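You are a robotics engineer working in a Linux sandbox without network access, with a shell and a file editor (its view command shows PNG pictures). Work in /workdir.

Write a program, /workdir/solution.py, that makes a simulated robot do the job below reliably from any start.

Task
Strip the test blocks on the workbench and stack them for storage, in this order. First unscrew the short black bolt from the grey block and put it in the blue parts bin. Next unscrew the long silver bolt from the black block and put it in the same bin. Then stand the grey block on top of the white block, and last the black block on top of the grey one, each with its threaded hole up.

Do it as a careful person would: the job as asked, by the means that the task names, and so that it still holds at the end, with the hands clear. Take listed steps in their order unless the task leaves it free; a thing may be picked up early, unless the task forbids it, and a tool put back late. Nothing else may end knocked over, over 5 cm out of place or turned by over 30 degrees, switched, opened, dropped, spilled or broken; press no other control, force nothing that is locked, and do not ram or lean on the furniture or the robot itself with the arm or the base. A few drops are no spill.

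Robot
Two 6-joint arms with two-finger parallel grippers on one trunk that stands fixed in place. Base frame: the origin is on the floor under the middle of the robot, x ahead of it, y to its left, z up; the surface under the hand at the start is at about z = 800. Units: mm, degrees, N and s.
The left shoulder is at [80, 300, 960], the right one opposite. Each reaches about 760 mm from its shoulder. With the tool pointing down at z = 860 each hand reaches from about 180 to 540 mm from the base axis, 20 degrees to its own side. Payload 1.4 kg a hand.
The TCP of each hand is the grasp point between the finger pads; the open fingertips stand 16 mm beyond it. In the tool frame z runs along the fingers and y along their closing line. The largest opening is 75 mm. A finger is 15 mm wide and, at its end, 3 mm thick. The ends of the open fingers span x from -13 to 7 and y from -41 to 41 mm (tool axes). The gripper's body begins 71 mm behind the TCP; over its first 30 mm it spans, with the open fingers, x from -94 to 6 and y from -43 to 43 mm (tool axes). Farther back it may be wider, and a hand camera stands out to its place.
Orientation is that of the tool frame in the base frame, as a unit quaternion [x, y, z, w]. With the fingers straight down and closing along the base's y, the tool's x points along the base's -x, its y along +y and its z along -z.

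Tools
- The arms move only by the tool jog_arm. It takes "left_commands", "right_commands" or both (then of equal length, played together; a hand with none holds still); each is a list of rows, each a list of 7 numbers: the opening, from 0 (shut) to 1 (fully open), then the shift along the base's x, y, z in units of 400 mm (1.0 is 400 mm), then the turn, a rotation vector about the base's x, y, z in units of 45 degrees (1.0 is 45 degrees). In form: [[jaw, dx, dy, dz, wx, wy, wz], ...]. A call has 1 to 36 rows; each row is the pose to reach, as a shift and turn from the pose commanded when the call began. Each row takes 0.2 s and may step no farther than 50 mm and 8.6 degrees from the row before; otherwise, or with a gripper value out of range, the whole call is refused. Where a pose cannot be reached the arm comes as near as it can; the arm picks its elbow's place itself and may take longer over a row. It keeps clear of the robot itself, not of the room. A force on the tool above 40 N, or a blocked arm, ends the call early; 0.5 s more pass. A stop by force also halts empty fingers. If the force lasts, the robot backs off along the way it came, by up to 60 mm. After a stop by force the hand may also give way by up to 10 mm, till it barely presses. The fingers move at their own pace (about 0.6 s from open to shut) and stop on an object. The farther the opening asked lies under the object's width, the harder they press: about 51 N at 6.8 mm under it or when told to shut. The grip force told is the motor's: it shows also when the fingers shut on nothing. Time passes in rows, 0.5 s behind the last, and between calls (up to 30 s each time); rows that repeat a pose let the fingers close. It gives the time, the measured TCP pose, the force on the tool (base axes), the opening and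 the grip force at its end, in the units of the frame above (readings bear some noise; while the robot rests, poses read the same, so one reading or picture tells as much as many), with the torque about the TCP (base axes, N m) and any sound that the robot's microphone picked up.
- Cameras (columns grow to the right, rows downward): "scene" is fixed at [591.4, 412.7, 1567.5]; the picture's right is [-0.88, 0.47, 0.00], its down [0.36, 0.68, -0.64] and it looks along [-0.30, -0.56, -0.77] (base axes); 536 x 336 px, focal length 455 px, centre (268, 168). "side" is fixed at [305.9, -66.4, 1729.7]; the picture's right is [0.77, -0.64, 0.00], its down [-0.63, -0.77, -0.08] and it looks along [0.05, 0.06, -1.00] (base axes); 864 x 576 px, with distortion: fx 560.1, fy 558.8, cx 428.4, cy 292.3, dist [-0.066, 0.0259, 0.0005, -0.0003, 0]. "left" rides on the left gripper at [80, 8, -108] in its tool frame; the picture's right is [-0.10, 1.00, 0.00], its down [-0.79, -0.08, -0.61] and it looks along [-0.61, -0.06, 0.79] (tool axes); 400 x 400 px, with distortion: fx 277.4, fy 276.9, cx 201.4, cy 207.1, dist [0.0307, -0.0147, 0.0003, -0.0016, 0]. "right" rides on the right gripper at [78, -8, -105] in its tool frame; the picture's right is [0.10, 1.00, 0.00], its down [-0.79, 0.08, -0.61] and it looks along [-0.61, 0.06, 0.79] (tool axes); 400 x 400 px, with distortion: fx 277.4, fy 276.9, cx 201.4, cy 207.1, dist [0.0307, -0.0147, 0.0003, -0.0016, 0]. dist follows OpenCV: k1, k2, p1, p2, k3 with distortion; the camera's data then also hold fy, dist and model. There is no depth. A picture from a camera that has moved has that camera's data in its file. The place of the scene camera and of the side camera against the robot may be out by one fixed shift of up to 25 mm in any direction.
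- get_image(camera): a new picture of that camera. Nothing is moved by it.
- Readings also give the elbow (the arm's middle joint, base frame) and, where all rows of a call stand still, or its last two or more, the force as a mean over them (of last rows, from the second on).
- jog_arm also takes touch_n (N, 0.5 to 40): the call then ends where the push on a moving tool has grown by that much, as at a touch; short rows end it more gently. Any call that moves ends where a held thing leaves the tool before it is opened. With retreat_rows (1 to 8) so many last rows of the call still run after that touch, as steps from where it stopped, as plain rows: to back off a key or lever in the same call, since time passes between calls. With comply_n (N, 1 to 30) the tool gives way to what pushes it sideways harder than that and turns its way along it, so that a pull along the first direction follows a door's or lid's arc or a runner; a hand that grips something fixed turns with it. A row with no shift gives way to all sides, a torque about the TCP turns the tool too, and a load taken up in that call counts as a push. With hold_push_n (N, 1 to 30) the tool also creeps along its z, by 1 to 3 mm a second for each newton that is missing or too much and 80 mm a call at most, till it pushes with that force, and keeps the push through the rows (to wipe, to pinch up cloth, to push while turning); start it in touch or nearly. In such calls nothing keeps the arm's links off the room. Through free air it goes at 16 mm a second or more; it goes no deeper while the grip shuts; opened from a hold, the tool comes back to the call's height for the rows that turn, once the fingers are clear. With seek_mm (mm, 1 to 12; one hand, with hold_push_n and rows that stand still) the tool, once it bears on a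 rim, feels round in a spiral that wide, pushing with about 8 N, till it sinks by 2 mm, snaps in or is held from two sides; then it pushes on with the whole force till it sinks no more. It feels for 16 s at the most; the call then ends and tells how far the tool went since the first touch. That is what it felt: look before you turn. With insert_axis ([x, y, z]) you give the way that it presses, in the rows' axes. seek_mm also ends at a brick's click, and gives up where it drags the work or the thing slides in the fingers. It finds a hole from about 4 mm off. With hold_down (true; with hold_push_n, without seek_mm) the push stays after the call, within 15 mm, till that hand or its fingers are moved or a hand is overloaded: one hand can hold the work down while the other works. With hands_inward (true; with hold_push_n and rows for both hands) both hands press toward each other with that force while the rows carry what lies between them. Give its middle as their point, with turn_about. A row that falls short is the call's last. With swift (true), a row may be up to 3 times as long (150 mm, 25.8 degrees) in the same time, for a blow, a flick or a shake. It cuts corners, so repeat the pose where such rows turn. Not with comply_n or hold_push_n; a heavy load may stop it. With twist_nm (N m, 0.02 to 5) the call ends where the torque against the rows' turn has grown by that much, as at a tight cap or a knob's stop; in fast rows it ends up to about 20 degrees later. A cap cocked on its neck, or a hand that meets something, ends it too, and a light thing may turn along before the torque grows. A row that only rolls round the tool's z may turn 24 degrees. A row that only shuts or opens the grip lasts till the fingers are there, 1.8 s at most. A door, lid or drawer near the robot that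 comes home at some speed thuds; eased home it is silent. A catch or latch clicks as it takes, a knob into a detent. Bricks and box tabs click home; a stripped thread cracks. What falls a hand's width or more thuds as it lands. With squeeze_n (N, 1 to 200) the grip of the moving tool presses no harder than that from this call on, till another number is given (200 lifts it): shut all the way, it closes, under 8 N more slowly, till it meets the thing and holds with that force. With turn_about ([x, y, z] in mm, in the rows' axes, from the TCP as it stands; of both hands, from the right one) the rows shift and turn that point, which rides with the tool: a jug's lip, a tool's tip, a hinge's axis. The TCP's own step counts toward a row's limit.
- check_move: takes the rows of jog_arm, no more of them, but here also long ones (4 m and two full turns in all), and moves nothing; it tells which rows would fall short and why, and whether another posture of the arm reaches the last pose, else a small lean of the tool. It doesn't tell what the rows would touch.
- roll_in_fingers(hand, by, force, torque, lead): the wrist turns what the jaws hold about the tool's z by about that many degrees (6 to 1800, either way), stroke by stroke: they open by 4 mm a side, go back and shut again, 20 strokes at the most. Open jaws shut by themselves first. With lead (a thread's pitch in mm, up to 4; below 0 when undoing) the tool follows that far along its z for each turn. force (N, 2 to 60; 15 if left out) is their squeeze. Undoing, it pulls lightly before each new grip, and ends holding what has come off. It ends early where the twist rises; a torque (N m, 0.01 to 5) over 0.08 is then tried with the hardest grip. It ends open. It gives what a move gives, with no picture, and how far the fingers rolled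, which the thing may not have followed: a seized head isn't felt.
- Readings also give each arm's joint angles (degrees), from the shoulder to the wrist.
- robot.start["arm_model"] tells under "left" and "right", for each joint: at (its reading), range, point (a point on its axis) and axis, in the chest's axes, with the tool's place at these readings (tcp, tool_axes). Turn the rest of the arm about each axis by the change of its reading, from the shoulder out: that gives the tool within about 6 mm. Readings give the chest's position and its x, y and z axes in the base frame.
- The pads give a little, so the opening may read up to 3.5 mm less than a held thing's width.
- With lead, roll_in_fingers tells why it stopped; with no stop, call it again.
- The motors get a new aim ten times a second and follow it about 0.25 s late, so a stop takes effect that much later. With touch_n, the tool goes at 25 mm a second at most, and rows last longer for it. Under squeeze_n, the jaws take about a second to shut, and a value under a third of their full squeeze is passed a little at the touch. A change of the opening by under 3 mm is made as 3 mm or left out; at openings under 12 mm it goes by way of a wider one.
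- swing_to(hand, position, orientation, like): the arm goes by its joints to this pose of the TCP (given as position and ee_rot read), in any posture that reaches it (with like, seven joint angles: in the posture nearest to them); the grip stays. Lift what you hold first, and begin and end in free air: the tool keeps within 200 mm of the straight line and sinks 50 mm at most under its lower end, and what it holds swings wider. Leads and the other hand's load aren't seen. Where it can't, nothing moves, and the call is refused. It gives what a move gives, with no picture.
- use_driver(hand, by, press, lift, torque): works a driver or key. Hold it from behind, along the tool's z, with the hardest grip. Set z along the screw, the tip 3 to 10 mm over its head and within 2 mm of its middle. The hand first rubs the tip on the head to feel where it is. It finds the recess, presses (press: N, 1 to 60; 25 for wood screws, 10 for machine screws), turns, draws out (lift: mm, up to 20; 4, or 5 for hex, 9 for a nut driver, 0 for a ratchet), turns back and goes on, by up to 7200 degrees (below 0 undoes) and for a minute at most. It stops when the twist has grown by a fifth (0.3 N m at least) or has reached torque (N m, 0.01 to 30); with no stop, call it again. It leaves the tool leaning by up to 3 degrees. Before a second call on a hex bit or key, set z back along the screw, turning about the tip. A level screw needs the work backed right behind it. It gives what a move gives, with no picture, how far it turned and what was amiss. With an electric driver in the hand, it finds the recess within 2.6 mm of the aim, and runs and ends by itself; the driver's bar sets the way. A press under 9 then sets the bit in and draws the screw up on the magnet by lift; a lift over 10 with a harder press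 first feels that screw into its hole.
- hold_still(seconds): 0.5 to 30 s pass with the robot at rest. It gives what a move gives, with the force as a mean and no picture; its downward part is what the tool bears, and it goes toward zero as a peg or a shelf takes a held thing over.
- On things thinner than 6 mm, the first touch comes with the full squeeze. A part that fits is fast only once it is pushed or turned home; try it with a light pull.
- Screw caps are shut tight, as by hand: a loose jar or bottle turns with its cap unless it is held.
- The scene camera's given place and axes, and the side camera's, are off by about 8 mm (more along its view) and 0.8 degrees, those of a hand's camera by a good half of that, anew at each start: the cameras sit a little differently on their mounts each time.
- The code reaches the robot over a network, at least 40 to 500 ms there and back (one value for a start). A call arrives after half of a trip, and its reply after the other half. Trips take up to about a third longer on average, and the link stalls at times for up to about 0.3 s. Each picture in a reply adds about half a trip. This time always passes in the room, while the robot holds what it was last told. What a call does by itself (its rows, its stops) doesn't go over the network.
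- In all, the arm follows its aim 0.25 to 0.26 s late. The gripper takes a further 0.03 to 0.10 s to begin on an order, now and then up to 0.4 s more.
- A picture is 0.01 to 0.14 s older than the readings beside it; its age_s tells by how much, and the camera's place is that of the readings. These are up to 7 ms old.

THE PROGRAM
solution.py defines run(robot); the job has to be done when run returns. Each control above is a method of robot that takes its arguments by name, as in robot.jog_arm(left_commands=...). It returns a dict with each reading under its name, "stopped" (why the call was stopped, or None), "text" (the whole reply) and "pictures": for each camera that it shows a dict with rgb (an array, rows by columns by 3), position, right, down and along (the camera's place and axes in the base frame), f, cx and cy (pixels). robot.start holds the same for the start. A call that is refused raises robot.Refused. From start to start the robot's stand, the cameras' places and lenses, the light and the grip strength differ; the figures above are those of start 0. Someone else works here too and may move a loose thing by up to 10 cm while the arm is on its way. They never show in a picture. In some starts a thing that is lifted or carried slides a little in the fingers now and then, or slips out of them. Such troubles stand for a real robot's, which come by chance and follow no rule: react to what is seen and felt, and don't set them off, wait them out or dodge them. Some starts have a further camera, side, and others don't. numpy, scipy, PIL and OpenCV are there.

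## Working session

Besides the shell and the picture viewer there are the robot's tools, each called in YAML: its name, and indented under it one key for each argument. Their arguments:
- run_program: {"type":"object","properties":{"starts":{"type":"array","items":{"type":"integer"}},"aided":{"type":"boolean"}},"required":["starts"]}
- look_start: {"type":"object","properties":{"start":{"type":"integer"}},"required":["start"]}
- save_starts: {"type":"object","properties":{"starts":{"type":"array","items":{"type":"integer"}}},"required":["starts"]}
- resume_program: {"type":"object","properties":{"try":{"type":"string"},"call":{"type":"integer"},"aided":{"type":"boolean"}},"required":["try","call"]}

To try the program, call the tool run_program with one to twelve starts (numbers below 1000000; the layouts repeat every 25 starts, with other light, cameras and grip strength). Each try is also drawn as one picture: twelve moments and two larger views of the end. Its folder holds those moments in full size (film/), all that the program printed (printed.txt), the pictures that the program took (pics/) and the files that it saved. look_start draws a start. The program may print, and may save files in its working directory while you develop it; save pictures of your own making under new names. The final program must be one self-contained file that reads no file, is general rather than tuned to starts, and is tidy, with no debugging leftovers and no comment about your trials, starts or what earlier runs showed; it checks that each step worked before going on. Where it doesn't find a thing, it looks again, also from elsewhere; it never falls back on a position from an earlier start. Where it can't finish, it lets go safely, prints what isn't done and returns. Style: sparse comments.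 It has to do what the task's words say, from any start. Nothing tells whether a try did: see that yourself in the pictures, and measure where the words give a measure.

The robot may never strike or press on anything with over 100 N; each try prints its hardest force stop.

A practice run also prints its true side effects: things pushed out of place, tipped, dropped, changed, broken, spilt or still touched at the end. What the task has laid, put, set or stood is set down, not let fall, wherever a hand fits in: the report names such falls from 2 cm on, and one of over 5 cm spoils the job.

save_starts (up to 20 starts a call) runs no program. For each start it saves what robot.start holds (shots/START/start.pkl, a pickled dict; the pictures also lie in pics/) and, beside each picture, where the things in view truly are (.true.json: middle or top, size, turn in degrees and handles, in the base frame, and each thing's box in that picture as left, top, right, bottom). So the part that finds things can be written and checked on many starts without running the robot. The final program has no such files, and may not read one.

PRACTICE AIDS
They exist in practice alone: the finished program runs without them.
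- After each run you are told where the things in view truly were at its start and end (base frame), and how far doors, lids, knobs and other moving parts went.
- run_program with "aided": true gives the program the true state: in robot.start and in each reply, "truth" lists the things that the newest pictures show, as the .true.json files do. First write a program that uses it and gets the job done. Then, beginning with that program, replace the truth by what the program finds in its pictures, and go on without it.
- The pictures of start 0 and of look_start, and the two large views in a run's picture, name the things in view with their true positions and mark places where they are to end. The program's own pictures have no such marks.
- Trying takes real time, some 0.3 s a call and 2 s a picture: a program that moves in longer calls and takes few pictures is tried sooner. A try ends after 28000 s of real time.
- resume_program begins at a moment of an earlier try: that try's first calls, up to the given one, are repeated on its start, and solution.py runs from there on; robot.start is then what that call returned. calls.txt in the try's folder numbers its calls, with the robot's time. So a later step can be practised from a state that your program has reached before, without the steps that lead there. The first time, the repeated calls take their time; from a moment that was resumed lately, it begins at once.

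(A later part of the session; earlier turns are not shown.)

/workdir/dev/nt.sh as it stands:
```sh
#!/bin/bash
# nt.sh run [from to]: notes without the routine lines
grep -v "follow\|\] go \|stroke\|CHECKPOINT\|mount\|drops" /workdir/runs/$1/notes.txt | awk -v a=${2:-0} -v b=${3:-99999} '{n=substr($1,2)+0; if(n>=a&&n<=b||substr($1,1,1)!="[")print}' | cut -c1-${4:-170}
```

```bash
cd /workdir && sed -n 1,360p dev/p_job.py
```

```text
from p_see import *
import itertools

STROKE = 184.0
PRESS = 3.0  # how far a stroke is aimed downward, to keep the block flat on the bench
THREAD = 9.4  # from this far out on, a bolt is tried with a pull after each stroke
NEAREST = 350.0  # blocks are not set down closer to the robot than this
ORDER = ("white", "grey", "black")


def note(*a):
    pass


def gap(A, B):
    return norm(A[:2, 3] - B[:2, 3])


def surface_points(lo, hi):
    grid = np.array(list(itertools.product(np.linspace(0, 1, 5), repeat=3)))
    return np.array(lo) + grid[(np.abs(grid - 0.5) == 0.5).any(1)] * (np.array(hi) - lo)


BLOCK_BOX = (CORNERS[0] * BLOCK, CORNERS[7] * BLOCK)
BIN_WALLS = [(np.array(lo, float), np.array(hi, float)) for lo, hi in (
    ((-62, 43, 0), (69, 53, 75)), ((-62, -53, 0), (69, -43, 75)),
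    ((53, -53, 0), (69, 53, 75)), ((-70, -53, 0), (-60, 53, 38)))]


class Scene:
    """What is known of the bench, and the moves and looks that keep clear of it."""

    def __init__(self, robot):
        self.rig = Rig(robot)
        self.hands = self.rig.hands
        self.where = {}
        self.stack = ["white"]
        self.heads = {name: head for name, (_, head) in BOLTS.items()}  # bolts that are still in their blocks

    def floor(self, name):
        return TABLE + BLOCK[2] * (self.stack.index(name) if name in self.stack else 0)

    def boxes(self, *skip):
        out = []
        for name, T in self.where.items():
            if name not in skip:
                out += [(T, *box) for box in (BIN_WALLS if name == "bin" else self.block_boxes(name))]
        return out

    def block_boxes(self, name):
        if name not in self.heads:
            return [BLOCK_BOX]
        return [BLOCK_BOX, (np.r_[HOLE - 6.5, BLOCK[2]], np.r_[HOLE + 6.5, BLOCK[2] + self.heads[name]])]

    def cloud(self, hand):
        points = gripper_cloud(5 * round(max(hand.opening, hand.jaw) / 5))
        return points if hand.load is None else np.r_[points, hand.load]

    def spare(self, hand, route, room):
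        """By how much a route of joint angles keeps more than room from everything; its ends may be closer."""
        boxes, cloud = self.boxes(), self.cloud(hand)
        poses = [hand.chain.forward(p + t * (q - p)) for p, q in zip(route, route[1:])
                 for t in np.linspace(0, 1, int(np.abs(q - p).max() / 3) + 2)]
        at = np.array([T[:3, 3] for T in poses])
        free = np.array([clearance(apply(T, cloud), boxes) for T in poses])
        near_ends = [free[i] - 3 + 0.15 * np.linalg.norm(at - at[i], axis=1) for i in (0, -1)]
        return (free - np.minimum(room, np.minimum(*near_ends))).min()

    def go(self, hand, T):
        """Move to T through free air: with a load low and around things, else rising as far as needed."""
        a, b, A = hand.joints, hand.chain.inverse(T), hand.pose
        if hand.chain.margin(b) < -4:
            raise Trouble("the place is out of reach")
        high = hand.chain.inverse(tool_at(hand.chain.points[0] * [1, 1, 0] + [270, 0, 1080], 0, 30))
        raised = lambda q, share: q + share * (high - q) * [0, 1, 1, 1, 1, 0]
        routes = [[a, b]]
        for aside in (40, -40, 80, -80, 130, -130) if hand.load is not None and gap(A, T) > 60 else ():
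            p = (A + T)[:3, 3] / 2 + aside * np.cross(UP, (T - A)[:3, 3]) / gap(A, T)
            via = hand.chain.inverse(pose(hand.chain.forward((a + b) / 2)[:3, :3], p))
            if hand.chain.margin(via) > 2 and p[0] > NEAREST - 20:
                routes.append([a, via, b])
        routes += [[a, raised(a, f), raised(b, g), b]
                   for f, g in ((0.1, 0.1), (0.2, 0), (0, 0.2), (0.2, 0.2), (0.4, 0.4), (0.7, 0.7), (1, 1))]
        best = None
        for i, route in enumerate(routes):
            spare = self.spare(hand, route, 35 if hand.load is None else 20)
            if best is None or spare > best[0]:
                best = spare, route
            if spare >= 0:
                break
        note("go", hand.name, T[:3, 3], "spare", best[0], i, len(routes))
        hand.sweep(best[1][1:], 40.0 if hand.load is None else 25.0)

    def park(self, hand):
        T = tool_at([305, hand.sign * 415, 1080], hand.sign * 25, 30)
        if norm(hand.pose[:3, 3] - T[:3, 3]) > 40:
            self.go(hand, T)

    def take_turn(self, hand):
        for other in self.hands:
            if other is not hand:
                self.park(other)

    def view_pose(self, hand, point, distance=150, least_tilt=15):
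        boxes, cloud = self.boxes(), self.cloud(hand)
        for back, tilt in itertools.product((0, 40, 90, -30), [*range(least_tilt, 61, 5), 10, 0]):
            T = backed(tool_at(point, hand.heading(point), tilt), distance + back)
            if hand.margin(T) > 5 and clearance(apply(T, cloud), boxes) > 35:
                return T
        raise Trouble("there is no place to look from")

    def calibrate(self):
        for hand in self.hands:
            hand.line(shifted(hand.pose, [-20, 0, 80]))
        for hand in self.hands:
            gray = View(self.rig.state["pictures"][hand.name]).rgb.mean(2)
            for y, heading in ((400, 0), (330, 10), (460, -10)):
                self.go(hand, tool_at([340, hand.sign * y, 1000], hand.sign * heading, 5))
                view = hand.look()
                gray = np.maximum(gray, view.rgb.mean(2))
                mount = calibrate_mount(view, view.rgb.mean(2), hand.nominal)
                mount = calibrate_mount(view, gray, hand.nominal) if mount is None else mount
                if mount is not None:
                    hand.mount = mount
                    break
            note("mount", hand.name, hand.mount[:3, 3] - hand.nominal[:3, 3])

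    def survey(self, stack_at=None):
        """Find the bin and the blocks with all cameras, from further places if need be."""
        votes = {name: [] for name in (*ORDER, "bin")}
        for x, y, heading in ((300, 160, -25), (300, 300, -10), (260, 260, -45), (330, 40, -15)):
            views = []
            for hand in self.hands:
                self.take_turn(hand)
                self.go(hand, tool_at([x, hand.sign * y, 1070], hand.sign * heading, 22))
                views.append(hand.look())
            self.park(hand)
            views += self.rig.fixed_views()
            for view in views:
                self.collect(view, votes, stack_at)
            found, stack = self.elect_all(votes)
            missing = [name for name in ORDER if name not in found]
            if missing and self.where:
                lying = {name: [] for name in missing}
                for view in views:
                    self.collect(view, lying, tumbled=True)
                found.update({name: T for name in lying if (T := self.elect(name, lying[name], 0.3)) is not None})
            if len(found) == len(votes):
                self.where, self.stack = found, stack
                return
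        raise Trouble("cannot find: " + ", ".join(name for name in votes if name not in found))

    def collect(self, view, votes, stack_at=None, tumbled=False):
        fixed = view.tool is None
        weight = 0.6 if fixed else 1.0
        seen = sight_bin(view) if "bin" in votes else None
        if seen and seen.shown > 0.5 and seen.score > 0.6:
            votes["bin"].append((weight * (seen.score - 0.5) * seen.shown, standing(*seen.T[:2, 3], yaw_of(seen.T))))
        for level in range(1 if stack_at is None or fixed else 3):
            z = TABLE + level * BLOCK[2]
            for seen in sight_blocks(view, *((stack_at, 130) if level else WORK_AREA), z, tumbled=tumbled):
                T = rested(seen.T, z)
                off = abs(middle(seen.T)[2] - middle(T)[2]) > (60 if fixed and stack_at is None else 34)
                if not off and seen.shown > 0.6 and (seen.hole > 0.07 or not upright(T)):
                    for i, name in enumerate(ORDER):
                        if name in votes and level in (0, i) and seen.looks(name):
                            votes[name].append((weight * max(seen.score - 0.45, 0.01) * seen.shown, T))

    def elect_all(self, votes):
        """The places that the votes agree on, and which blocks are stacked; those below the top are hidden."""
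        found = {name: T for name in votes if (T := self.elect(name, votes[name])) is not None}
        top = max([i for i, name in enumerate(ORDER) if name in found and found[name][2, 3] > TABLE + 30], default=0)
        for i in range(top):
            found[ORDER[i]] = shifted(found[ORDER[top]], (i - top) * BLOCK[2] * UP)
        return found, list(ORDER[:top + 1])

    def elect(self, name, votes, least=0.15):
        groups = [[v for v in votes if norm(middle(v[1]) - middle(T)) < 55] for _, T in votes]
        group = max(groups, key=lambda g: sum(w for w, _ in g), default=[])
        note("elect", name, *[f"{w:.2f}{T[:3, 3].round().astype(int)}y{yaw_of(T):.0f}" for w, T in votes])
        if sum(w for w, _ in group) < least:
            return None
        best = max(group, key=lambda v: v[0])[1]
        mean = np.average([middle(T) for _, T in group], 0, [w for w, _ in group])
        return shifted(best, (mean - middle(best)) * [1, 1, 0])

    def update(self, name, T):
        T = standing(*T[:2, 3], yaw_of(T)) if name == "bin" else rested(T, self.floor(name))
        if name in self.stack:
            shift = T[:3, 3] - self.where[name][:3, 3]
            self.where.update({other: shifted(self.where[other], shift) for other in self.stack})
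        self.where[name] = T

    def spot(self, view, name, reaches=(35, 140)):
        """The sighting of a block near its last known place in this view, or None."""
        T, z = self.where[name], self.floor(name)
        for reach in reaches:
            for seen in sight_blocks(view, middle(T), reach, z, 5, not upright(T)):
                if seen.looks(name):
                    note("spot", name, reach, seen.T[:3, 3], yaw_of(seen.T), np.degrees(seen.T[:2, 2]), "s", seen.score, seen.shown, seen.tone, seen.hole)
                level = abs(middle(seen.T)[2] - middle(rested(seen.T, z))[2]) < 34
                plain = seen.score > 0.5 and seen.hole > 0.07 or seen.score > 0.58 and not upright(seen.T)
                if seen.looks(name) and level and plain and seen.shown > 0.6:
                    return seen
        return None

    def locate(self, hand, name):
        """Look at a block from near by; returns its pose as this hand's readings have it."""
        self.take_turn(hand)
        for distance in (150, 190, 240):
            before = self.where[name]
            self.go(hand, self.view_pose(hand, middle(before) + 12 * UP, distance))
            view = hand.look()
            seen = self.spot(view, name)
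            if seen:
                self.update(name, seen.T)
                if norm(middle(seen.T) - middle(before)) < 50:
                    self.glance(view, name)
                    return seen.T
        raise Trouble(f"cannot find the {name} block")

    def glance(self, view, chief):
        """Bring up to date the things that are next to the chief one in this view or have been moved."""
        sightings = {"bin": sight_bin(view, [yaw_of(self.where["bin"])])}
        for name in ORDER:
            in_view = view.sample(view.free, view.project(top_corners(self.where[name]))).all()
            if name != chief and name not in self.stack[:-1] and in_view:
                sightings[name] = self.spot(view, name)
        for name, seen in sightings.items():
            if seen and seen.shown > 0.75 and seen.score > 0.65:
                if gap(seen.T, self.where[chief]) < 150 or gap(seen.T, self.where[name]) > 40:
                    self.update(name, seen.T)

    def confirm(self, view, name, seen):
        """Accept a block's fit at its expected place, unless it is poor or the block shows better elsewhere."""
        other = self.spot(view, name, [140]) if seen.score < 0.55 else None
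        if other and other.score > seen.score + 0.08 and norm(middle(other.T) - middle(seen.T)) > 10:
            self.update(name, other.T)
            raise Trouble(f"the {name} block has been moved")
        if seen.score < 0.35 or seen.shown < 0.2:
            raise Trouble(f"the {name} block is not where it was")
        self.update(name, seen.T)
        return seen.T

    def track(self, view, name, T, level=None, loose=(2.0, 8.0, 20.0)):
        """Follow a block from one picture to the next."""
        seen = track_block(view, T, T if level is None else level, loose)
        note("track", name, seen.T[:3, 3] - T[:3, 3], wrap(yaw_of(seen.T) - yaw_of(T)), np.degrees(seen.T[:2, 2]), "s", seen.score, seen.shown)
        return self.confirm(view, name, seen)


class Job(Scene):
    def __init__(self, robot):
        super().__init__(robot)
        self.binned = []
        self.placed = ["white"]
        self.stack_at = None
        self.refuge = None  # where a block that hangs over the stack can be lowered instead

    # Carrying blocks

    def grips(self, name):
        """Tool poses in a block's frame, with their width and a liking."""
        T = self.where[name]
        own = [(T, *box) for box in self.block_boxes(name)[1:]]
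        for k, sign in itertools.product(np.nonzero(np.abs(T[2, :3]) < 0.5)[0], (1, -1)):
            heading = np.degrees(np.arctan2(-sign * T[0, k], sign * T[1, k]))
            for tilt, back in itertools.product(range(0 if upright(T) else -55, 56, 5), (3, 13)):
                G = backed(tool_at(middle(T), heading, tilt), back)
                if clearance(apply(G, gripper_cloud(75)), own) > 8:
                    yield inv(T) @ G, BLOCK[k], -0.5 * (BLOCK[k] - BLOCK[0]) - 0.12 * abs(tilt - 25) - 0.2 * back

    def ease(self, hand, G, boxes):
        """How comfortably the open hand can be at G and come there; below zero it can't."""
        poses = [G, shifted(G, [0, 0, 30]), backed(G, 60), backed(G, 115)]
        margin = min(hand.margin(G) - 6, hand.margin(poses[1]) - 3, hand.margin(poses[3]) - 1)
        if margin < 0:
            return margin
        room = min(clearance(apply(T, gripper_cloud(75)), boxes) for T in poses) - 6
        return room if room < 0 else min(margin, 12) + 0.8 * min(room, 15)

    def plan_carry(self, hand, name, targets):
        """The best (score, grip, width, target) to take a block to one of the (pose, liking) targets."""
        boxes, best = self.boxes(name), None
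        for G, width, liking in self.grips(name):
            first = self.ease(hand, self.where[name] @ G, boxes)
            for target, bonus in targets if first >= 0 else []:
                if best is None or first + 24 + liking + bonus > best[0]:
                    second = self.ease(hand, target @ G, boxes)
                    if second >= 0 and (best is None or first + second + liking + bonus > best[0]):
                        best = first + second + liking + bonus, G, width, target
        return best

    def pick(self, hand, name, T, grip, width):
        """Grip the block seen at T and lift it; returns its pose in the tool frame."""
        hand.jaw = FULL
        self.go(hand, backed(T @ grip, 115))
        for back, on in ((115, 70), (70, 28), (28, 0)):
            T = self.track(hand.look(), name, T, loose=(3.0, 10.0, 20.0) if on > 50 else (1.5, 8.0, 10.0))
            if back == 70:
                hand.settle(backed(T @ grip, back - 4), 1.5)
            hand.move(backed(T @ grip, on), 12 if back == 70 else 20)
        hand.grip(0, squeeze_n=200)
        note("pick", name, width, hand.opening, "TRUE")
        if abs(hand.opening - width + 1) > 4:
            raise Trouble(f"the grip on the {name} block failed")
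        held = inv(hand.pose) @ T
        hand.take(apply(held, surface_points(*BLOCK_BOX)))
        self.stack = [other for other in self.stack if other != name or name == "white"]
        del self.where[name]
        hand.move(shifted(hand.pose, [0, 0, 30]), 12, 4.0, 2)
        return self.held_pose(hand, hand.look(), held)

    def held_pose(self, hand, view, held):
        """Check in the picture how the block sits in the fingers, and blank it out."""
        T = view.tool @ held
        loose = (2.5, 8.0, 3.0)
        seen = track_block(view, T, T, loose)
        if seen.score < 0.6:
            lower = [shifted(T, -drop * UP) for drop in (12, 22, 32, 42)]
            seen = max([seen] + [track_block(view, S, S, (6.0, 8.0, 3.0)) for S in lower], key=lambda s: s.score)
        now = inv(view.tool) @ seen.T
        note("held", middle(now) - middle(held), rotvec(now[:3, :3] @ held[:3, :3].T), "s", seen.score, seen.shown, "TRUE")
        if seen.score < 0.42 or norm(middle(now)) > 28:
            raise Trouble("the block has slid in the fingers")
        hand.take(apply(now, surface_points(*BLOCK_BOX)))
        view.hide(block_points(seen.T), 3)
        return now

    def let_go(self, hand, back=100):
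        hand.release()
        self.refuge = None
        hand.line(shifted(backed(hand.pose, back), [0, 0, 6]), 15)

    def shift_block(self, hand, name, T, plan):
        """Carry a block to a free place on the bench."""
        _, grip, width, target = plan
        note("shift", name, hand.name, plan[0], target[:3, 3], yaw_of(target), angle((T @ grip)[:3, 2], -UP), width)
        error = T[:3, :3] @ self.where[name][:3, :3].T
        down = pose(error @ target[:3, :3], target[:3, 3] + UP * (middle(T) - middle(self.where[name])))
        held = self.pick(hand, name, T, grip, width)
        self.go(hand, shifted(down @ inv(held), [0, 0, 30]))
        held = self.held_pose(hand, hand.look(), held)
        hand.move(shifted(down @ inv(held), [0, 0, 14]), 10, 3.0, 1)
        if not hand.lower(40):
            raise Trouble(f"the {name} block found no footing")
        self.where[name] = rested(hand.pose @ held)
        self.let_go(hand)

    def free_places(self, name):
        """Poses on the bench that leave room around the block, nearest first."""
        T, boxes = rested(self.where[name]), self.boxes(name)
        spots = [np.array([x, y, TABLE + 20]) for x in np.arange(NEAREST, 500, 15) for y in np.arange(-300, 301, 15)]
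        for p in sorted(spots, key=lambda p: norm(p - middle(T))):
            if clearance(p[None], boxes, bench=False) > 78:
                yield shifted(T, (p - middle(T)) * [1, 1, 0])

    def relay(self, name, places, batch=6):
        """Carry a block to one of the first of the places that a hand can take it to."""
        for _ in range(6):
```

```bash
cd /workdir && sed -n 360,710p dev/p_job.py
```

```text
        for _ in range(6):
            targets = [(P, -0.05 * gap(P, self.where[name])) for P in itertools.islice(places, batch)]
            plans = [(plan, hand) for hand in self.hands if (plan := self.plan_carry(hand, name, targets))]
            if plans:
                hand = max(plans, key=lambda p: p[0][0])[1]
                before, T = self.where[name], self.locate(hand, name)
                plan = self.plan_carry(hand, name, targets) if before[:3, 2] @ T[:3, 2] > 0.7 else None
                if plan:
                    self.shift_block(hand, name, T, plan)
                return True
        return False

    def central_places(self, name):
        """Some free poses between the arms, at two yaws."""
        places = itertools.islice(self.free_places(name), 0, None, 4)
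        return [yawed(P, turn) for P in sorted(places, key=lambda P: abs(middle(P)[1])) for turn in (0, 45)]

    def stand_up(self, name):
        """Roll a block that lies on its side or head by a quarter turn, or first turn it so that this can be done."""
        T = self.where[name]
        ends = [turned(T, R) for R in TURNS if 0.5 < turned(T, R)[2, 2] - T[2, 2] < 1.5]
        ends = {tuple(S[2, :3].round()): rested(S) for S in ends}.values()
        rolls = lambda P: [yawed(shifted(S, (middle(P) - middle(S)) * [1, 1, 0]), a) for S in ends for a in range(0, 360, 30)]
        places = itertools.islice(self.free_places(name), 0, None, 5)
        if self.relay(name, (S for P in places for S in rolls(P)), 12 * len(ends)):
            return

        def can_roll(P):
            return any(self.plan_carry(hand, name, [(S, 0) for S in rolls(P)]) for hand in self.hands)

        places = (yawed(P, a) for P in self.central_places(name)[:12] for a in (0, 90, -90))
        if not self.relay(name, (P for P in places if self.supposing(name, P, lambda: can_roll(P))), 3):
            raise Trouble(f"the {name} block cannot be stood up")

    def plan_stacking(self, name, hands):
        base = self.where[self.stack[-1]]
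        likings = (0, 4, 8, 4) if name == ORDER[1] else (3, 0, 3, 0)  # the stepped tops lean less when they are crossed
        targets = [(base @ standing(0, 0, 90 * i, BLOCK[2]), liking) for i, liking in enumerate(likings)]
        plans = [(plan, hand) for hand in hands if (plan := self.plan_carry(hand, name, targets))]
        return max(plans, key=lambda p: p[0][0], default=(None, None))

    def supposing(self, name, P, test):
        """The result of test() if the block stood at P."""
        T, self.where[name] = self.where[name], P
        result = test()
        self.where[name] = T
        return result

    def stack_block(self, name):
        base = self.stack[-1]
        plan, hand = self.plan_stacking(name, self.hands)
        if plan is not None:
            B = self.locate(hand, base)
            T = self.locate(hand, name)
            plan, hand = self.plan_stacking(name, [hand])
        if plan is None:
            stackable = lambda: self.plan_stacking(name, self.hands)[0] is not None
            if not self.relay(name, (P for P in self.central_places(name)[:40] if self.supposing(name, P, stackable)), 3):
                raise Trouble(f"the {name} block cannot be brought to the stack")
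            return
        _, grip, width, target = plan
        note("stack plan", plan[0], hand.name, angle(grip[:3, 2], -UP), width, yaw_of(target))
        on_base, self.stack_at = inv(self.where[base]) @ target, target[:2, 3]
        level = T[2, 3] - self.floor(name)
        held = self.pick(hand, name, T, grip, width)
        over = shifted(backed(B @ on_base @ inv(held), 40), [0, 0, 16])
        self.approach(hand, over, shifted(target, [0, 0, TABLE + level + 30 - target[2, 3]]) @ inv(held))
        for i, above in enumerate((14, 8)):
            view = hand.look()
            held = self.held_pose(hand, view, held)
            B = self.track(view, base, B, loose=(1.5, 8.0, 3.0))
            hand.move(shifted(B @ on_base @ inv(held), above * B[:3, 2]), 15, 1.5, 3 - i)
        if not hand.lower(24):
            raise Trouble(f"the {name} block found no footing")
        self.where[name] = self.where[base] @ on_base
        self.stack.append(name)
        self.let_go(hand)
        self.locate(hand, name)
        note("stacked", "TRUE")
        self.placed = list(self.stack)

    def approach(self, hand, over, low):
        """Carry the load low to the foot of the stack, then up and over it."""
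        ahead = over[:3, 2] * [1, 1, 0] - over[:3, 0] * [1, 1, 0]
        boxes, cloud, best = self.boxes(), self.cloud(hand), None
        for turn in (0, 30, -30, 60, -60, 90, -90):
            foot = shifted(low, -105 * rot([0, 0, turn]) @ ahead / norm(ahead))
            top = pose(over[:3, :3], [*foot[:2, 3], over[2, 3] - 15])
            if min(hand.margin(foot), hand.margin(top)) > 3 and clearance(apply(foot, cloud), boxes) > 18:
                if best is None or gap(foot, hand.pose) < gap(best[0], hand.pose):
                    best = foot, top
        if best is None:
            self.refuge = hand.pose
            return self.go(hand, over)
        self.go(hand, best[0])
        hand.move(best[1], 25, 6.0, 1)
        self.refuge = best[1]
        hand.line(over)

    # Bolts

    def screwing_margin(self, hand, T, name):
        p = apply(T, [*HOLE, BLOCK[2] + BOLTS[name][1] + 30])
        if norm(p[:2] - hand.chain.points[0][:2]) < 240:
            return -90.0
        return min(hand.margin(tool_at(p, hand.heading(p) + turn, 0)) for turn in (-STROKE / 2, 0, STROKE / 2))

    def plan_drop(self, hand, reach):
        """The best (score, tool pose in the bin's frame) to lay down a bolt that sticks out by reach."""
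        B, boxes, cloud, best = self.where["bin"], self.boxes(), gripper_cloud(25), None
        for x, heading, tilt, lift in itertools.product((20, 0, -20), range(-60, 61, 15), range(10, 61, 10), (0, 12, 24)):
            local = backed(tool_at([x, 0, BIN_FLOOR + 2 + lift], heading, tilt), reach)
            liking = -0.6 * lift + 0.1 * min(tilt, 40) - 0.05 * abs(x - 10)
            if best and liking + 26 < best[0]:
                continue
            way = [self.way_in(B @ local, d) for d in (0, 20, 40, 70)]
            margin = min(hand.margin(way[0]) - 7, hand.margin(way[-1]) - 2)
            if margin >= 0:
                room = min(clearance(apply(T, cloud), boxes) for T in way) - 4
                score = liking + min(margin, 10) + 2 * min(room, 8)
                if room >= 0 and (best is None or score > best[0]):
                    best = score, local, lift
        return best

    @staticmethod
    def way_in(G, distance):
        return shifted(backed(G, distance), [0, 0, distance / 2])

    def strip(self, name):
        drops = [(drop[0], hand) for hand in self.hands if (drop := self.plan_drop(hand, BOLTS[name][0]))]
        note("drops", [(h.name, round(d)) for d, h in drops])
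        if not drops:
            raise Trouble("the bin is out of reach")
        hand = max(drops, key=lambda d: d[0] + 10 * (self.screwing_margin(d[1], self.where[name], name) > 7))[1]
        if self.screwing_margin(hand, self.where[name], name) > 4:
            T = self.locate(hand, name)
            if self.screwing_margin(hand, self.where[name], name) > 7:
                return self.unscrew(hand, name, T)
        places = (P for P in self.free_places(name) if self.screwing_margin(hand, P, name) > 14)
        if not self.relay(name, places):
            raise Trouble(f"the {name} block cannot be brought within reach")

    def bite(self, name):
        """How far the fingertips reach below the top of the bolt's head."""
        return min(16.0, self.heads[name] - 8)

    def over_bolt(self, hand, T, name, axis, above=0.0):
        """The pose at which a stroke begins."""
        p = apply(T, [*HOLE, BLOCK[2] + self.heads[name]])
        R = leaning(axis) @ tool_at(p, hand.heading(p) - STROKE / 2, 0)[:3, :3]
        return pose(R, p + axis * (16 - self.bite(name) + above))

    def follow_turn(self, view, name, T, level):
        """Refit a block that may have turned about its bolt; returns its pose and that turn."""
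        loose, hole = (1.5, 5.0, 90.0), standing(*HOLE, 0, 0)
        seen = track_block(view, T, level, loose)
        if seen.score < 0.58:
            turns = [T @ hole @ standing(0, 0, a, 0) @ inv(hole) for a in range(-40, 200, 10)]
            best = max((fit_block(view, S, level, (9, 6, 4, 2.5), loose) for S in turns), key=lambda s: s.score)
            seen = max(seen, track_block(view, best.T, level, loose), key=lambda s: s.score)
        note("follow", name, (seen.T @ hole - T @ hole)[:3, 3], wrap(yaw_of(seen.T) - yaw_of(T)), np.degrees(seen.T[:2, 2]), "s", seen.score, seen.shown)
        if gap(seen.T @ hole, T @ hole) > 22:
            raise Trouble(f"the {name} block has been moved")
        return self.confirm(view, name, seen), wrap(yaw_of(seen.T) - yaw_of(T) - 90) + 90

    @staticmethod
    def stroke(hand, turn, shift, press=0.0, rows=22):
        """Roll the tool to the left by turn while it swings aside by shift."""
        A = hand.pose
        path, side = [A], shift - A[:3, 2] * (shift @ A[:3, 2])
        for t in np.arange(1, rows + 1) / rows:
            R = rot(-turn * t * A[:3, 2])
            along = t * (shift - side) + A[:3, 2] * press * min(1, 10 * (1 - t))
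            path.append(pose(R @ A[:3, :3], A[:3, 3] + (side - R @ side) / 2 + along))
        hand.play(A, path)

    def unscrew(self, hand, name, T):
        hand.jaw = 34.0
        axis, misses = UP, 0
        self.go(hand, self.over_bolt(hand, T, name, axis, 45))
        for above in (22, 0):
            T = self.track(hand.look(), name, T, standing(0, 0, 0), (3.0, 10.0, 90.0))
            axis = (axis + T[:3, 2]) / norm(axis + T[:3, 2])
            hand.move(self.over_bolt(hand, T, name, axis, above))
        anchor, level = apply(T, [*HOLE, 0]), T
        for count in range(45):
            for _ in range(3):
                view = hand.look()
                T, turn = self.follow_turn(view, name, T, level)
                self.heads[name] -= PITCH * turn / 360
                axis = (3 * axis + T[:3, 2]) / norm(3 * axis + T[:3, 2])
                G = shifted(self.over_bolt(hand, T, name, axis), -1.5 * misses * axis)
                hand.settle(G, 1.8, 2)
                if norm((G - view.tool)[:3, 3]) < 7:
                    break
            if self.screwing_margin(hand, self.where[name], name) < 0:
                raise Trouble(f"the {name} block has crept out of reach")
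            hand.grip(0, squeeze_n=20)
            note("stroke", count, (inv(view.tool) @ G)[:3, 3], hand.opening, self.heads[name], yaw_of(T), "TRUE")
            if not 8 < hand.opening < 14.5:
                hand.grip(34.0)
                misses += 1
                if misses < 4:
                    continue
                if self.heads[name] - BOLTS[name][1] > THREAD:
                    del self.heads[name]
                raise Trouble(f"the fingers find no bolt in the {name} block")
            misses, gripped = 0, hand.pose
            shift = limited((anchor - apply(T, [*HOLE, 0])) * [1, 1, 0], 9.0)
            self.stroke(hand, STROKE, shift + axis * PITCH / 2, PRESS)
            self.heads[name] += PITCH * STROKE / 360
            if self.heads[name] - BOLTS[name][1] > THREAD and self.comes_free(hand, name, T, gripped, axis):
                return
            hand.jaw = 34.0
            self.stroke(hand, -STROKE, -shift)
        raise Trouble(f"the bolt of the {name} block does not come out")

    def comes_free(self, hand, name, T, gripped, axis):
        """Pull the gripped bolt up a little and see whether the block stays behind."""
        B = hand.pose
        view = hand.look()
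        T = track_block(view, shifted(T, (B - gripped)[:3, 3] * [1, 1, 0]), T, (3.0, 8.0, 20.0)).T
        depth = apply(inv(view.tool) @ T, [*HOLE, BLOCK[2]])[2]
        for lift in (8, 20):
            hand.move(shifted(B, lift * axis), 4.0, 2.0, 2)
            view = hand.look()
            rise = view.tool[:3, 3] - B[:3, 3]
            seen = max((track_block(view, S, S, (6.0, 8.0, 20.0)) for S in (T, shifted(T, rise))), key=lambda s: s.score)
            parted = apply(inv(view.tool) @ seen.T, [*HOLE, BLOCK[2]])[2] - depth
            note("pull", lift, rise, parted, seen.score, np.degrees(seen.T[:2, 2]), hand.opening, hand.read("force"), "TRUE")
            if hand.opening < 5:
                raise Trouble("the bolt slipped out of the fingers")
            if parted < 0.6 * (rise @ axis):
                hand.move(B, 4.0, 1.5, 3)
                return False
        reach = BOLTS[name][0] + 16 - self.bite(name)
        del self.heads[name]
        hand.take(np.linspace([0, 0, 10], [0, 0, reach], 6))
        hand.grip(0, squeeze_n=200)
        return True

    def see_bin(self, view, yaws):
        seen = sight_bin(view, yaws)
        if seen:
            note("bin", seen.T[:3, 3], yaw_of(seen.T), np.degrees(seen.T[:2, 2]), seen.score, seen.shown)
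        return seen.T if seen and seen.score > 0.5 and seen.shown > 0.55 else None

    def find_bin(self, hand):
        for distance in (170, 230, 290):
            self.go(hand, self.view_pose(hand, apply(self.where["bin"], [-10, 0, 30]), distance))
            B = self.see_bin(hand.look(), range(0, 360, 45))
            if B is not None:
                return self.update("bin", B)
        raise Trouble("cannot find the bin")

    def put_in_bin(self, hand, name):
        drop = self.plan_drop(hand, hand.load[:, 2].max())
        if drop is None:
            raise Trouble("the bin is out of reach")
        _, local, lift = drop
        note("drop", local[:3, 3], angle(local[:3, 2], -UP), lift)
        B = self.where["bin"]
        self.go(hand, self.way_in(B @ local, 75))
        for distance, most in ((40, 40), (12, 15)):
            seen = self.see_bin(hand.look(), [yaw_of(B)])
            if seen is None or gap(seen, B) > most or abs(wrap(yaw_of(seen) - yaw_of(B))) > 12:
                raise Trouble("the bin is not where it was")
            B = seen
            self.update("bin", B)
            hand.move(self.way_in(B @ local, distance), 15, 2.0, 2)
        hand.move(shifted(B @ local, [0, 0, 6]), 10, 2.0, 2)
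        touched = hand.lower(25 + lift)
        note("release", touched, "TRUE")
        hand.release(22.0)
        self.binned.append(name)
        hand.line(self.way_in(B @ local, 75), 15)
        hand.look()

    def fetch_bolt(self, name):
        note("LOOSE BOLT", name)
        self.binned.append(name)

    # The whole job

    def recover(self):
        """Get the hands free and clear after a mishap, and take stock."""
        for hand in self.hands:
            if hand.holds and hand.opening < 20:
                hand.line(shifted(hand.pose, [0, 0, 30]))
                return self.find_bin(hand)
            self.empty(hand)
        self.survey(self.stack_at)

    def empty(self, hand):
        if hand.holds:
            if self.refuge is not None:
                hand.line(shifted(hand.pose, [0, 0, 12]))
                hand.line(pose(hand.pose[:3, :3], [*self.refuge[:2, 3], hand.pose[2, 3]]), 15)
            hand.lower(250, 7.0)
        if hand.pose[2, 3] < 1030:
            hand.release(FULL if hand.opening > 40 else max(hand.opening, 22.0))
            hand.line(backed(hand.pose, 50), 15)
            hand.line(shifted(hand.pose, [0, 0, 40]))
        hand.load, hand.jaw, self.refuge = None, FULL, None

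    def next_step(self):
        for name in ORDER:
            if not upright(self.where[name]) and not any(hand.holds for hand in self.hands):
                return lambda: self.stand_up(name)
        for name in BOLTS:
            if name in self.heads:
                return lambda: self.strip(name)
            if name not in self.binned:
                for hand in self.hands:
                    if hand.holds:
                        return lambda: self.put_in_bin(hand, name)
                return lambda: self.fetch_bolt(name)
        for name in ORDER:
            if name not in self.stack:
                return lambda: self.stack_block(name)
        return None

    def work(self):
        for attempt in range(6):
            try:
                if attempt:
                    self.recover()
                elif not self.where:
                    self.calibrate()
                    self.survey()
                for _ in range(20):
                    step = self.next_step()
                    if step is None:
                        for hand in self.hands:
                            self.park(hand)
                        return True
                    note("CHECKPOINT", self)
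                    step()
            except Trouble as why:
                note("TROUBLE", why, "TRUE")
                print(why)
        return False


def run(robot, job=None):
    job = job or Job(robot)
    print("done" if job.work() else "not done")
```

run_program:
  starts: [5,6]
  aided: true

```text
start 5: the program ran to its end; ended at 754 s after 407 calls; force stops 0; side effects: none; picture: runs/016_start5/film.png
truly, at the start (base frame, mm): test block middle [430.0, 50.0, 834.0], turned -90.0 degrees; short bolt middle [422.0, 32.0, 870.0], turned -90.0 degrees; parts bin middle [589.0, -50.0, 838.0], turned -90.0 degrees; test block middle [430.0, -150.0, 834.0], turned -90.0 degrees; long bolt middle [422.0, -168.0, 880.0], turned -90.0 degrees; test block middle [550.0, 170.0, 834.0], turned -90.0 degrees; dowel pin middle [572.0, -629.0, 831.0], turned -90.0 degrees; dowel pin middle [572.0, -657.0, 831.0], turned -90.0 degrees; pin rack middle [572.0, -685.0, 811.0], turned -90.0 degrees
truly, at the end (base frame, mm): test block middle [552.0, 171.0, 901.0], turned 2.0 degrees; short bolt middle [569.0, -42.0, 808.0], turned -103.0 degrees; parts bin middle [592.0, -49.0, 838.0], turned -90.0 degrees; test block middle [552.0, 170.0, 967.0], turned 1.0 degrees; long bolt middle [571.0, -53.0, 807.0], turned -179.0 degrees; test block middle [550.0, 170.0, 834.0], turned -90.0 degrees; dowel pin middle [572.0, -629.0, 831.0], turned -90.0 degrees; dowel pin middle [572.0, -657.0, 831.0], turned -90.0 degrees
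truly, parts that move: vise release button slides from 0 (shut) to 6 (open) mm: -0 at the start, -0 to -0 on the way, -0 at the end; vise handle turns from 0 (shut) to 360 (open) degrees: 0 at the start, 0 to 0 on the way, 0 at the end; vise jaw slides from 0 (shut) to 97 (open) mm: 61.6 at the start, 61.6 to 61.6 on the way, 61.6 at the end
done

start 6: the program ran to its end; ended at 934 s after 447 calls; force stops 0; side effects: none; picture: runs/016_start6/film.png
truly, at the start (base frame, mm): test block middle [380.0, 0.0, 834.0], turned -90.0 degrees; short bolt middle [372.0, -18.0, 870.0], turned -90.0 degrees; parts bin middle [539.0, -100.0, 838.0], turned -90.0 degrees; test block middle [380.0, -200.0, 834.0], turned -90.0 degrees; long bolt middle [372.0, -218.0, 880.0], turned -90.0 degrees; test block middle [500.0, 120.0, 834.0], turned -90.0 degrees; dowel pin middle [522.0, -679.0, 831.0], turned -90.0 degrees; dowel pin middle [522.0, -707.0, 831.0], turned -90.0 degrees
truly, at the end (base frame, mm): test block middle [502.0, 121.0, 901.0], turned 1.0 degrees; short bolt middle [540.0, -96.0, 808.0], turned -8.0 degrees; parts bin middle [540.0, -100.0, 838.0], turned -90.0 degrees; test block middle [504.0, 116.0, 967.0], turned -87.0 degrees; long bolt middle [550.0, -130.0, 807.0], turned 112.0 degrees; test block middle [500.0, 120.0, 834.0], turned -90.0 degrees; dowel pin middle [522.0, -679.0, 831.0], turned -90.0 degrees; dowel pin middle [522.0, -707.0, 831.0], turned -90.0 degrees
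truly, parts that move: vise release button slides from 0 (shut) to 6 (open) mm: -0 at the start, -0 to -0 on the way, -0 at the end; vise jaw slides from 0 (shut) to 97 (open) mm: 61.6 at the start, 61.6 to 61.6 on the way, 61.6 at the end; vise handle turns from 0 (shut) to 360 (open) degrees: 0 at the start, 0 to 0 on the way, 0 at the end
the grey block has crept out of reach
done
```

```bash
cd /workdir; dev/nt.sh 016_start5 0 999 150 | head -90
```

```text
[1 1s v-1] TRUTH test[430,50,834]y-90t0 short[422,32,870]y-90t0 parts[589,-50,838]y-90t0 test[430,-150,834]y-90t0 long[422,-168,880]y-90t0 test[550,17
[15 18s v3] elect white 0.22[557 174 800]y-2 0.28[561 163 800]y1 0.28[568 168 800]y1
[15 18s v3] elect grey 0.47[432  55 800]y-1 0.49[442  36 800]y-1 0.15[443  40 800]y1 0.29[448  44 800]y0
[15 18s v3] elect black 0.47[ 428 -144  800]y0 0.39[ 438 -165  800]y-1 0.28[ 445 -160  800]y1 0.25[ 449 -157  800]y1
[15 18s v3] elect bin 0.42[586 -45 800]y-0 0.44[596 -69 800]y-1 0.24[597 -58 800]y0 0.21[610 -64 800]y0
[17 32s v4] spot grey 35 [431.3  53.5 796.8] -0.55 [ 0.5 -1.6] s 0.77 1.00 0.69 0.28
[17 32s v4] shift grey left 40.12 [365. -30. 800.] -0.76 23.42 55.70
[19 36s v5] track grey [-1.5 -3.5  0.2] -0.44 [ 0.5 -0.6] s 0.90 1.00
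[24 40s v6] track grey [ 0.6 -2.3  1.2] 0.11 [ 0.3 -0.7] s 0.90 1.00
[28 43s v7] track grey [ 0.1 -1.7  0. ] -0.06 [ 0.3 -0.7] s 0.94 1.00
[33 48s v7] pick grey 55.70 55.80 test[431,50,834]y-90t0 short[423,32,870]y-90t0
[35 50s v7] TRUTH test[431,52,861]y-90t1 short[424,34,897]y-90t1
[36 50s v8] held [ 1.   1.7 -1.3] [-0.5 -0.  -1.1] s 0.79 0.65 test[431,52,862]y-90t1 short[424,34,898]y-90t1
[37 52s v8] TRUTH test[367,-30,861]y-91t1 short[359,-48,898]y-91t1
[38 52s v9] held [ 0.1  0.1 -0.2] [-0.2 -0.1 -0.1] s 0.81 0.65 test[367,-30,861]y-91t1 short[359,-48,898]y-91t1
[43 58s v9] TRUTH short[355,-46,873]y-91t1
[44 59s v9] TRUTH test[364,-28,836]y-91t1
[51 75s v10] spot grey 35 [373.  -35.9 797.8] -1.98 [-1.2  2.6] s 0.88 1.00 0.62 0.33
[51 75s v10] spot white 35 [558.3 160.2 797.1] 0.48 [-0.9  1.9] s 0.68 1.00 1.06 0.24
[53 80s v11] track grey [-5.1  0.1 -2.5] 0.63 [0.2 2.1] s 0.74 1.00
[56 82s v12] track grey [-0.8  1.6  0.5] 1.82 [-0.1  2.8] s 0.69 0.95
[118 257s v24] TRUTH short[368,-67,878]y-83t0
[142 307s v30] pull 8 [-2.4  1.3  6.4] -0.00 0.63 [0.1 6.5] 10.20 [0.4, -0.2, -4.4] test[373,-47,839]y-93t1 short[366,-64,885]y98t1
[159 330s v34] pull 8 [-2.1  3.4  6.9] 6.35 0.70 [-1.4  1.8] 10.20 [-1.7, -1.9, -0.5] test[375,-44,834]y-95t0 short[364,-56,887]y-82t1
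[162 332s v35] pull 20 [-1.  -0.1 19.3] 18.94 0.68 [-1.3  0.6] 10.20 [-3.3, -3.5, -2.9] test[375,-44,834]y-95t0 short[365,-59,899]y-82t1
[163 334s v35] drop [-15.   0.  33.] 30.00 0
[164 340s v35] TRUTH short[551,-55,929]y146t31
[165 340s v36] bin [591.8 -56.9 805.6] -1.35 [-1.4  2.6] 0.94 0.88
[166 342s v36] TRUTH short[564,-57,880]y145t33
[168 343s v37] bin [588.1 -50.5 804.3] -1.11 [-0.2  1.8] 0.81 0.90
[169 344s v37] TRUTH short[568,-50,834]y146t31
[180 356s v37] release True short[583,-49,817]y145t33 parts[590,-50,838]y-90t0
[181 357s v37] TRUTH short[576,-43,808]y-92t84
[185 364s v39] spot black 35 [ 434.8 -161.4  796.8] -0.66 [-0.1  2.7] s 0.91 1.00 0.16 0.84
[185 364s v39] spot white 35 [560.2 158.7 783.1] -0.50 [-0.9  2.1] s 0.66 1.00 1.16 0.22
[187 368s v40] track black [-5.6  3.8 -2.6] 0.82 [0.8 2. ] s 0.91 1.00
[190 370s v41] track black [0.  1.6 0.7] 0.34 [0.6 3.4] s 0.76 1.00
[270 588s v57] TRUTH long[427,-191,889]y77t0
[275 591s v59] pull 8 [-0.5  3.1  8.8] -0.14 0.83 [0.3 2.9] 10.20 [-5.7, -2.5, -5.6] test[434,-169,842]y-95t0 long[425,-186,897]y77t0
[290 613s v63] pull 8 [-0.3  2.9  9.3] 9.34 0.80 [-0.6  2. ] 10.20 [-0.7, -1.3, -1.2] test[433,-164,834]y-102t0 long[422,-175,899]y-102t1
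[292 615s v63] TRUTH long[423,-176,912]y-102t0
[294 616s v64] pull 20 [ 2.   1.3 21.8] 22.69 0.77 [-0.4  3.1] 10.20 [1.8, 1.3, 1.1] test[433,-164,834]y-102t0 long[424,-177,912]y-102t0
[295 617s v64] drop [-24.5   0.   61.4] 30.00 12
[296 622s v64] TRUTH long[535,-57,947]y145t30
[297 622s v65] bin [591.9 -55.4 806.3] -1.01 [-2.  2.] 0.86 0.97
[298 624s v65] TRUTH long[559,-50,908]y144t34
[301 626s v66] bin [590.8 -53.1 805.5] -1.33 [-0.5  1.5] 0.81 0.93
[302 627s v66] TRUTH long[571,-49,870]y145t32
[308 633s v66] TRUTH long[578,-53,845]y145t32
[316 643s v66] release True short[572,-47,808]y-84t85 parts[592,-49,838]y-90t0 long[580,-52,825]y145t33
[317 644s v66] TRUTH long[571,-53,807]y-179t87
[322 654s v68] spot white 35 [552.1 172.1 794.1] -0.75 [-0.1 -1.8] s 0.81 1.00 1.17 0.24
[324 658s v69] spot grey 35 [378.3 -41.  799.6] -5.77 [ 0.3 -1.3] s 0.83 1.00 0.70 0.19
[324 658s v69] spot black 35 [ 433.9 -162.   799.1] -12.18 [-0.3 -1.3] s 0.95 1.00 0.17 0.64
[324 658s v69] stack plan 49.40 left 25.00 55.70 89.26
[326 661s v70] track grey [-2.  -3.5 -0.6] -0.02 [ 0.7 -0.5] s 0.93 1.00
[331 665s v71] track grey [-1.6 -3.   0.6] -0.52 [ 0.8 -0.6] s 0.92 1.00
[336 669s v72] track grey [ 1.1 -0.3  0.4] 0.22 [ 0.4 -0.5] s 0.90 1.00
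[338 672s v72] pick grey 55.70 55.80 test[375,-44,834]y-95t0
[341 674s v72] TRUTH test[378,-48,864]y-95t0
[342 674s v73] held [ 0.2 -0.5 -0.7] [ 0.4 -0.2  0.6] s 0.86 0.65 test[378,-48,864]y-95t0
[343 679s v73] TRUTH test[488,73,876]y-1t3
[344 680s v73] TRUTH test[502,76,934]y1t2
[346 682s v73] TRUTH test[529,166,943]y1t0
[347 682s v74] held [0.2 0.3 0.2] [-0.4  0.5 -0.5] s 0.78 0.65 test[529,166,943]y1t0 test[550,170,834]y-90t0
[347 682s v74] track white [0.6 2.3 3.8] 0.26 [ 0.6 -1.3] s 0.78 0.58
[349 685s v74] TRUTH test[552,170,920]y0t1
[352 687s v75] held [ 0.1 -0.5  0.1] [0.5 0.1 1.2] s 0.71 0.65 test[551,171,913]y0t0 test[550,170,834]y-90t0
[352 687s v75] track white [-0.3 -0.  -0.7] 0.27 [ 0.8 -1.4] s 0.68 0.37
[364 701s v76] spot grey 35 [553.2 178.2 863.8] 90.41 [-2.6 -1.8] s 0.84 1.00 0.69 0.28
[364 701s v76] stacked 
[366 702s v77] spot grey 35 [553.  177.9 863.2] 90.46 [-2.6 -1.8] s 0.84 1.00 0.69 0.28
[368 706s v78] spot black 35 [ 436.  -163.4  800.8] -13.74 [-0.1  0.4] s 0.93 1.00 0.17 0.65
[368 706s v78] stack plan 41.87 left 50.00 55.70 90.42
[370 709s v79] track black [-1.7 -2.8 -0.2] 0.86 [ 0.3 -0.4] s 0.96 1.00
[375 713s v80] track black [-1.7 -3.   1.4] -0.09 [ 0.2 -0.1] s 0.92 1.00
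[379 716s v81] track black [ 0.  -0.  -0.2] -0.48 [ 0.2 -1.2] s 0.88 0.94
[383 721s v81] pick black 55.70 55.80 test[433,-164,834]y-102t0
[385 723s v81] TRUTH test[432,-164,859]y-102t1
[387 724s v82] held [-0.6 -0.2 -1.4] [-0.4 -0.6  0.1] s 0.83 0.61 test[432,-165,859]y-102t1
[388 730s v82] TRUTH test[483,77,868]y-2t5
[389 732s v82] TRUTH test[495,84,983]y0t4
[391 735s v82] TRUTH test[510,168,1008]y1t3
[392 735s v83] held [-0.1  0.2 -0.1] [-0.5 -0.5 -0.4] s 0.77 0.61 test[552,171,901]y2t4 test[510,168,1008]y1t3 test[550,170,834]y-90t0
[392 735s v83] track grey [ 4.7 -0.9  0.8] 1.49 [-2.  -1.4] s 0.72 0.45
[393 736s v83] TRUTH test[541,174,983]y1t3
[395 737s v84] held [-0.2 -0.2 -0.1] [ 0.1 -0.6  0.3] s 0.84 0.61 test[552,171,901]y2t4 test[549,171,981]y1t3 test[550,170,834]y-90t0
[395 737s v84] track grey [ 0.1 -1.  -0.5] 0.00 [-1.6 -1.5] s 0.65 0.34
[406 750s v85] spot black 35 [537.5 181.1 946.4] 78.52 [-3.4 -1.2] s 0.56 1.00 0.24 0.38
[406 750s v85] stacked 
```

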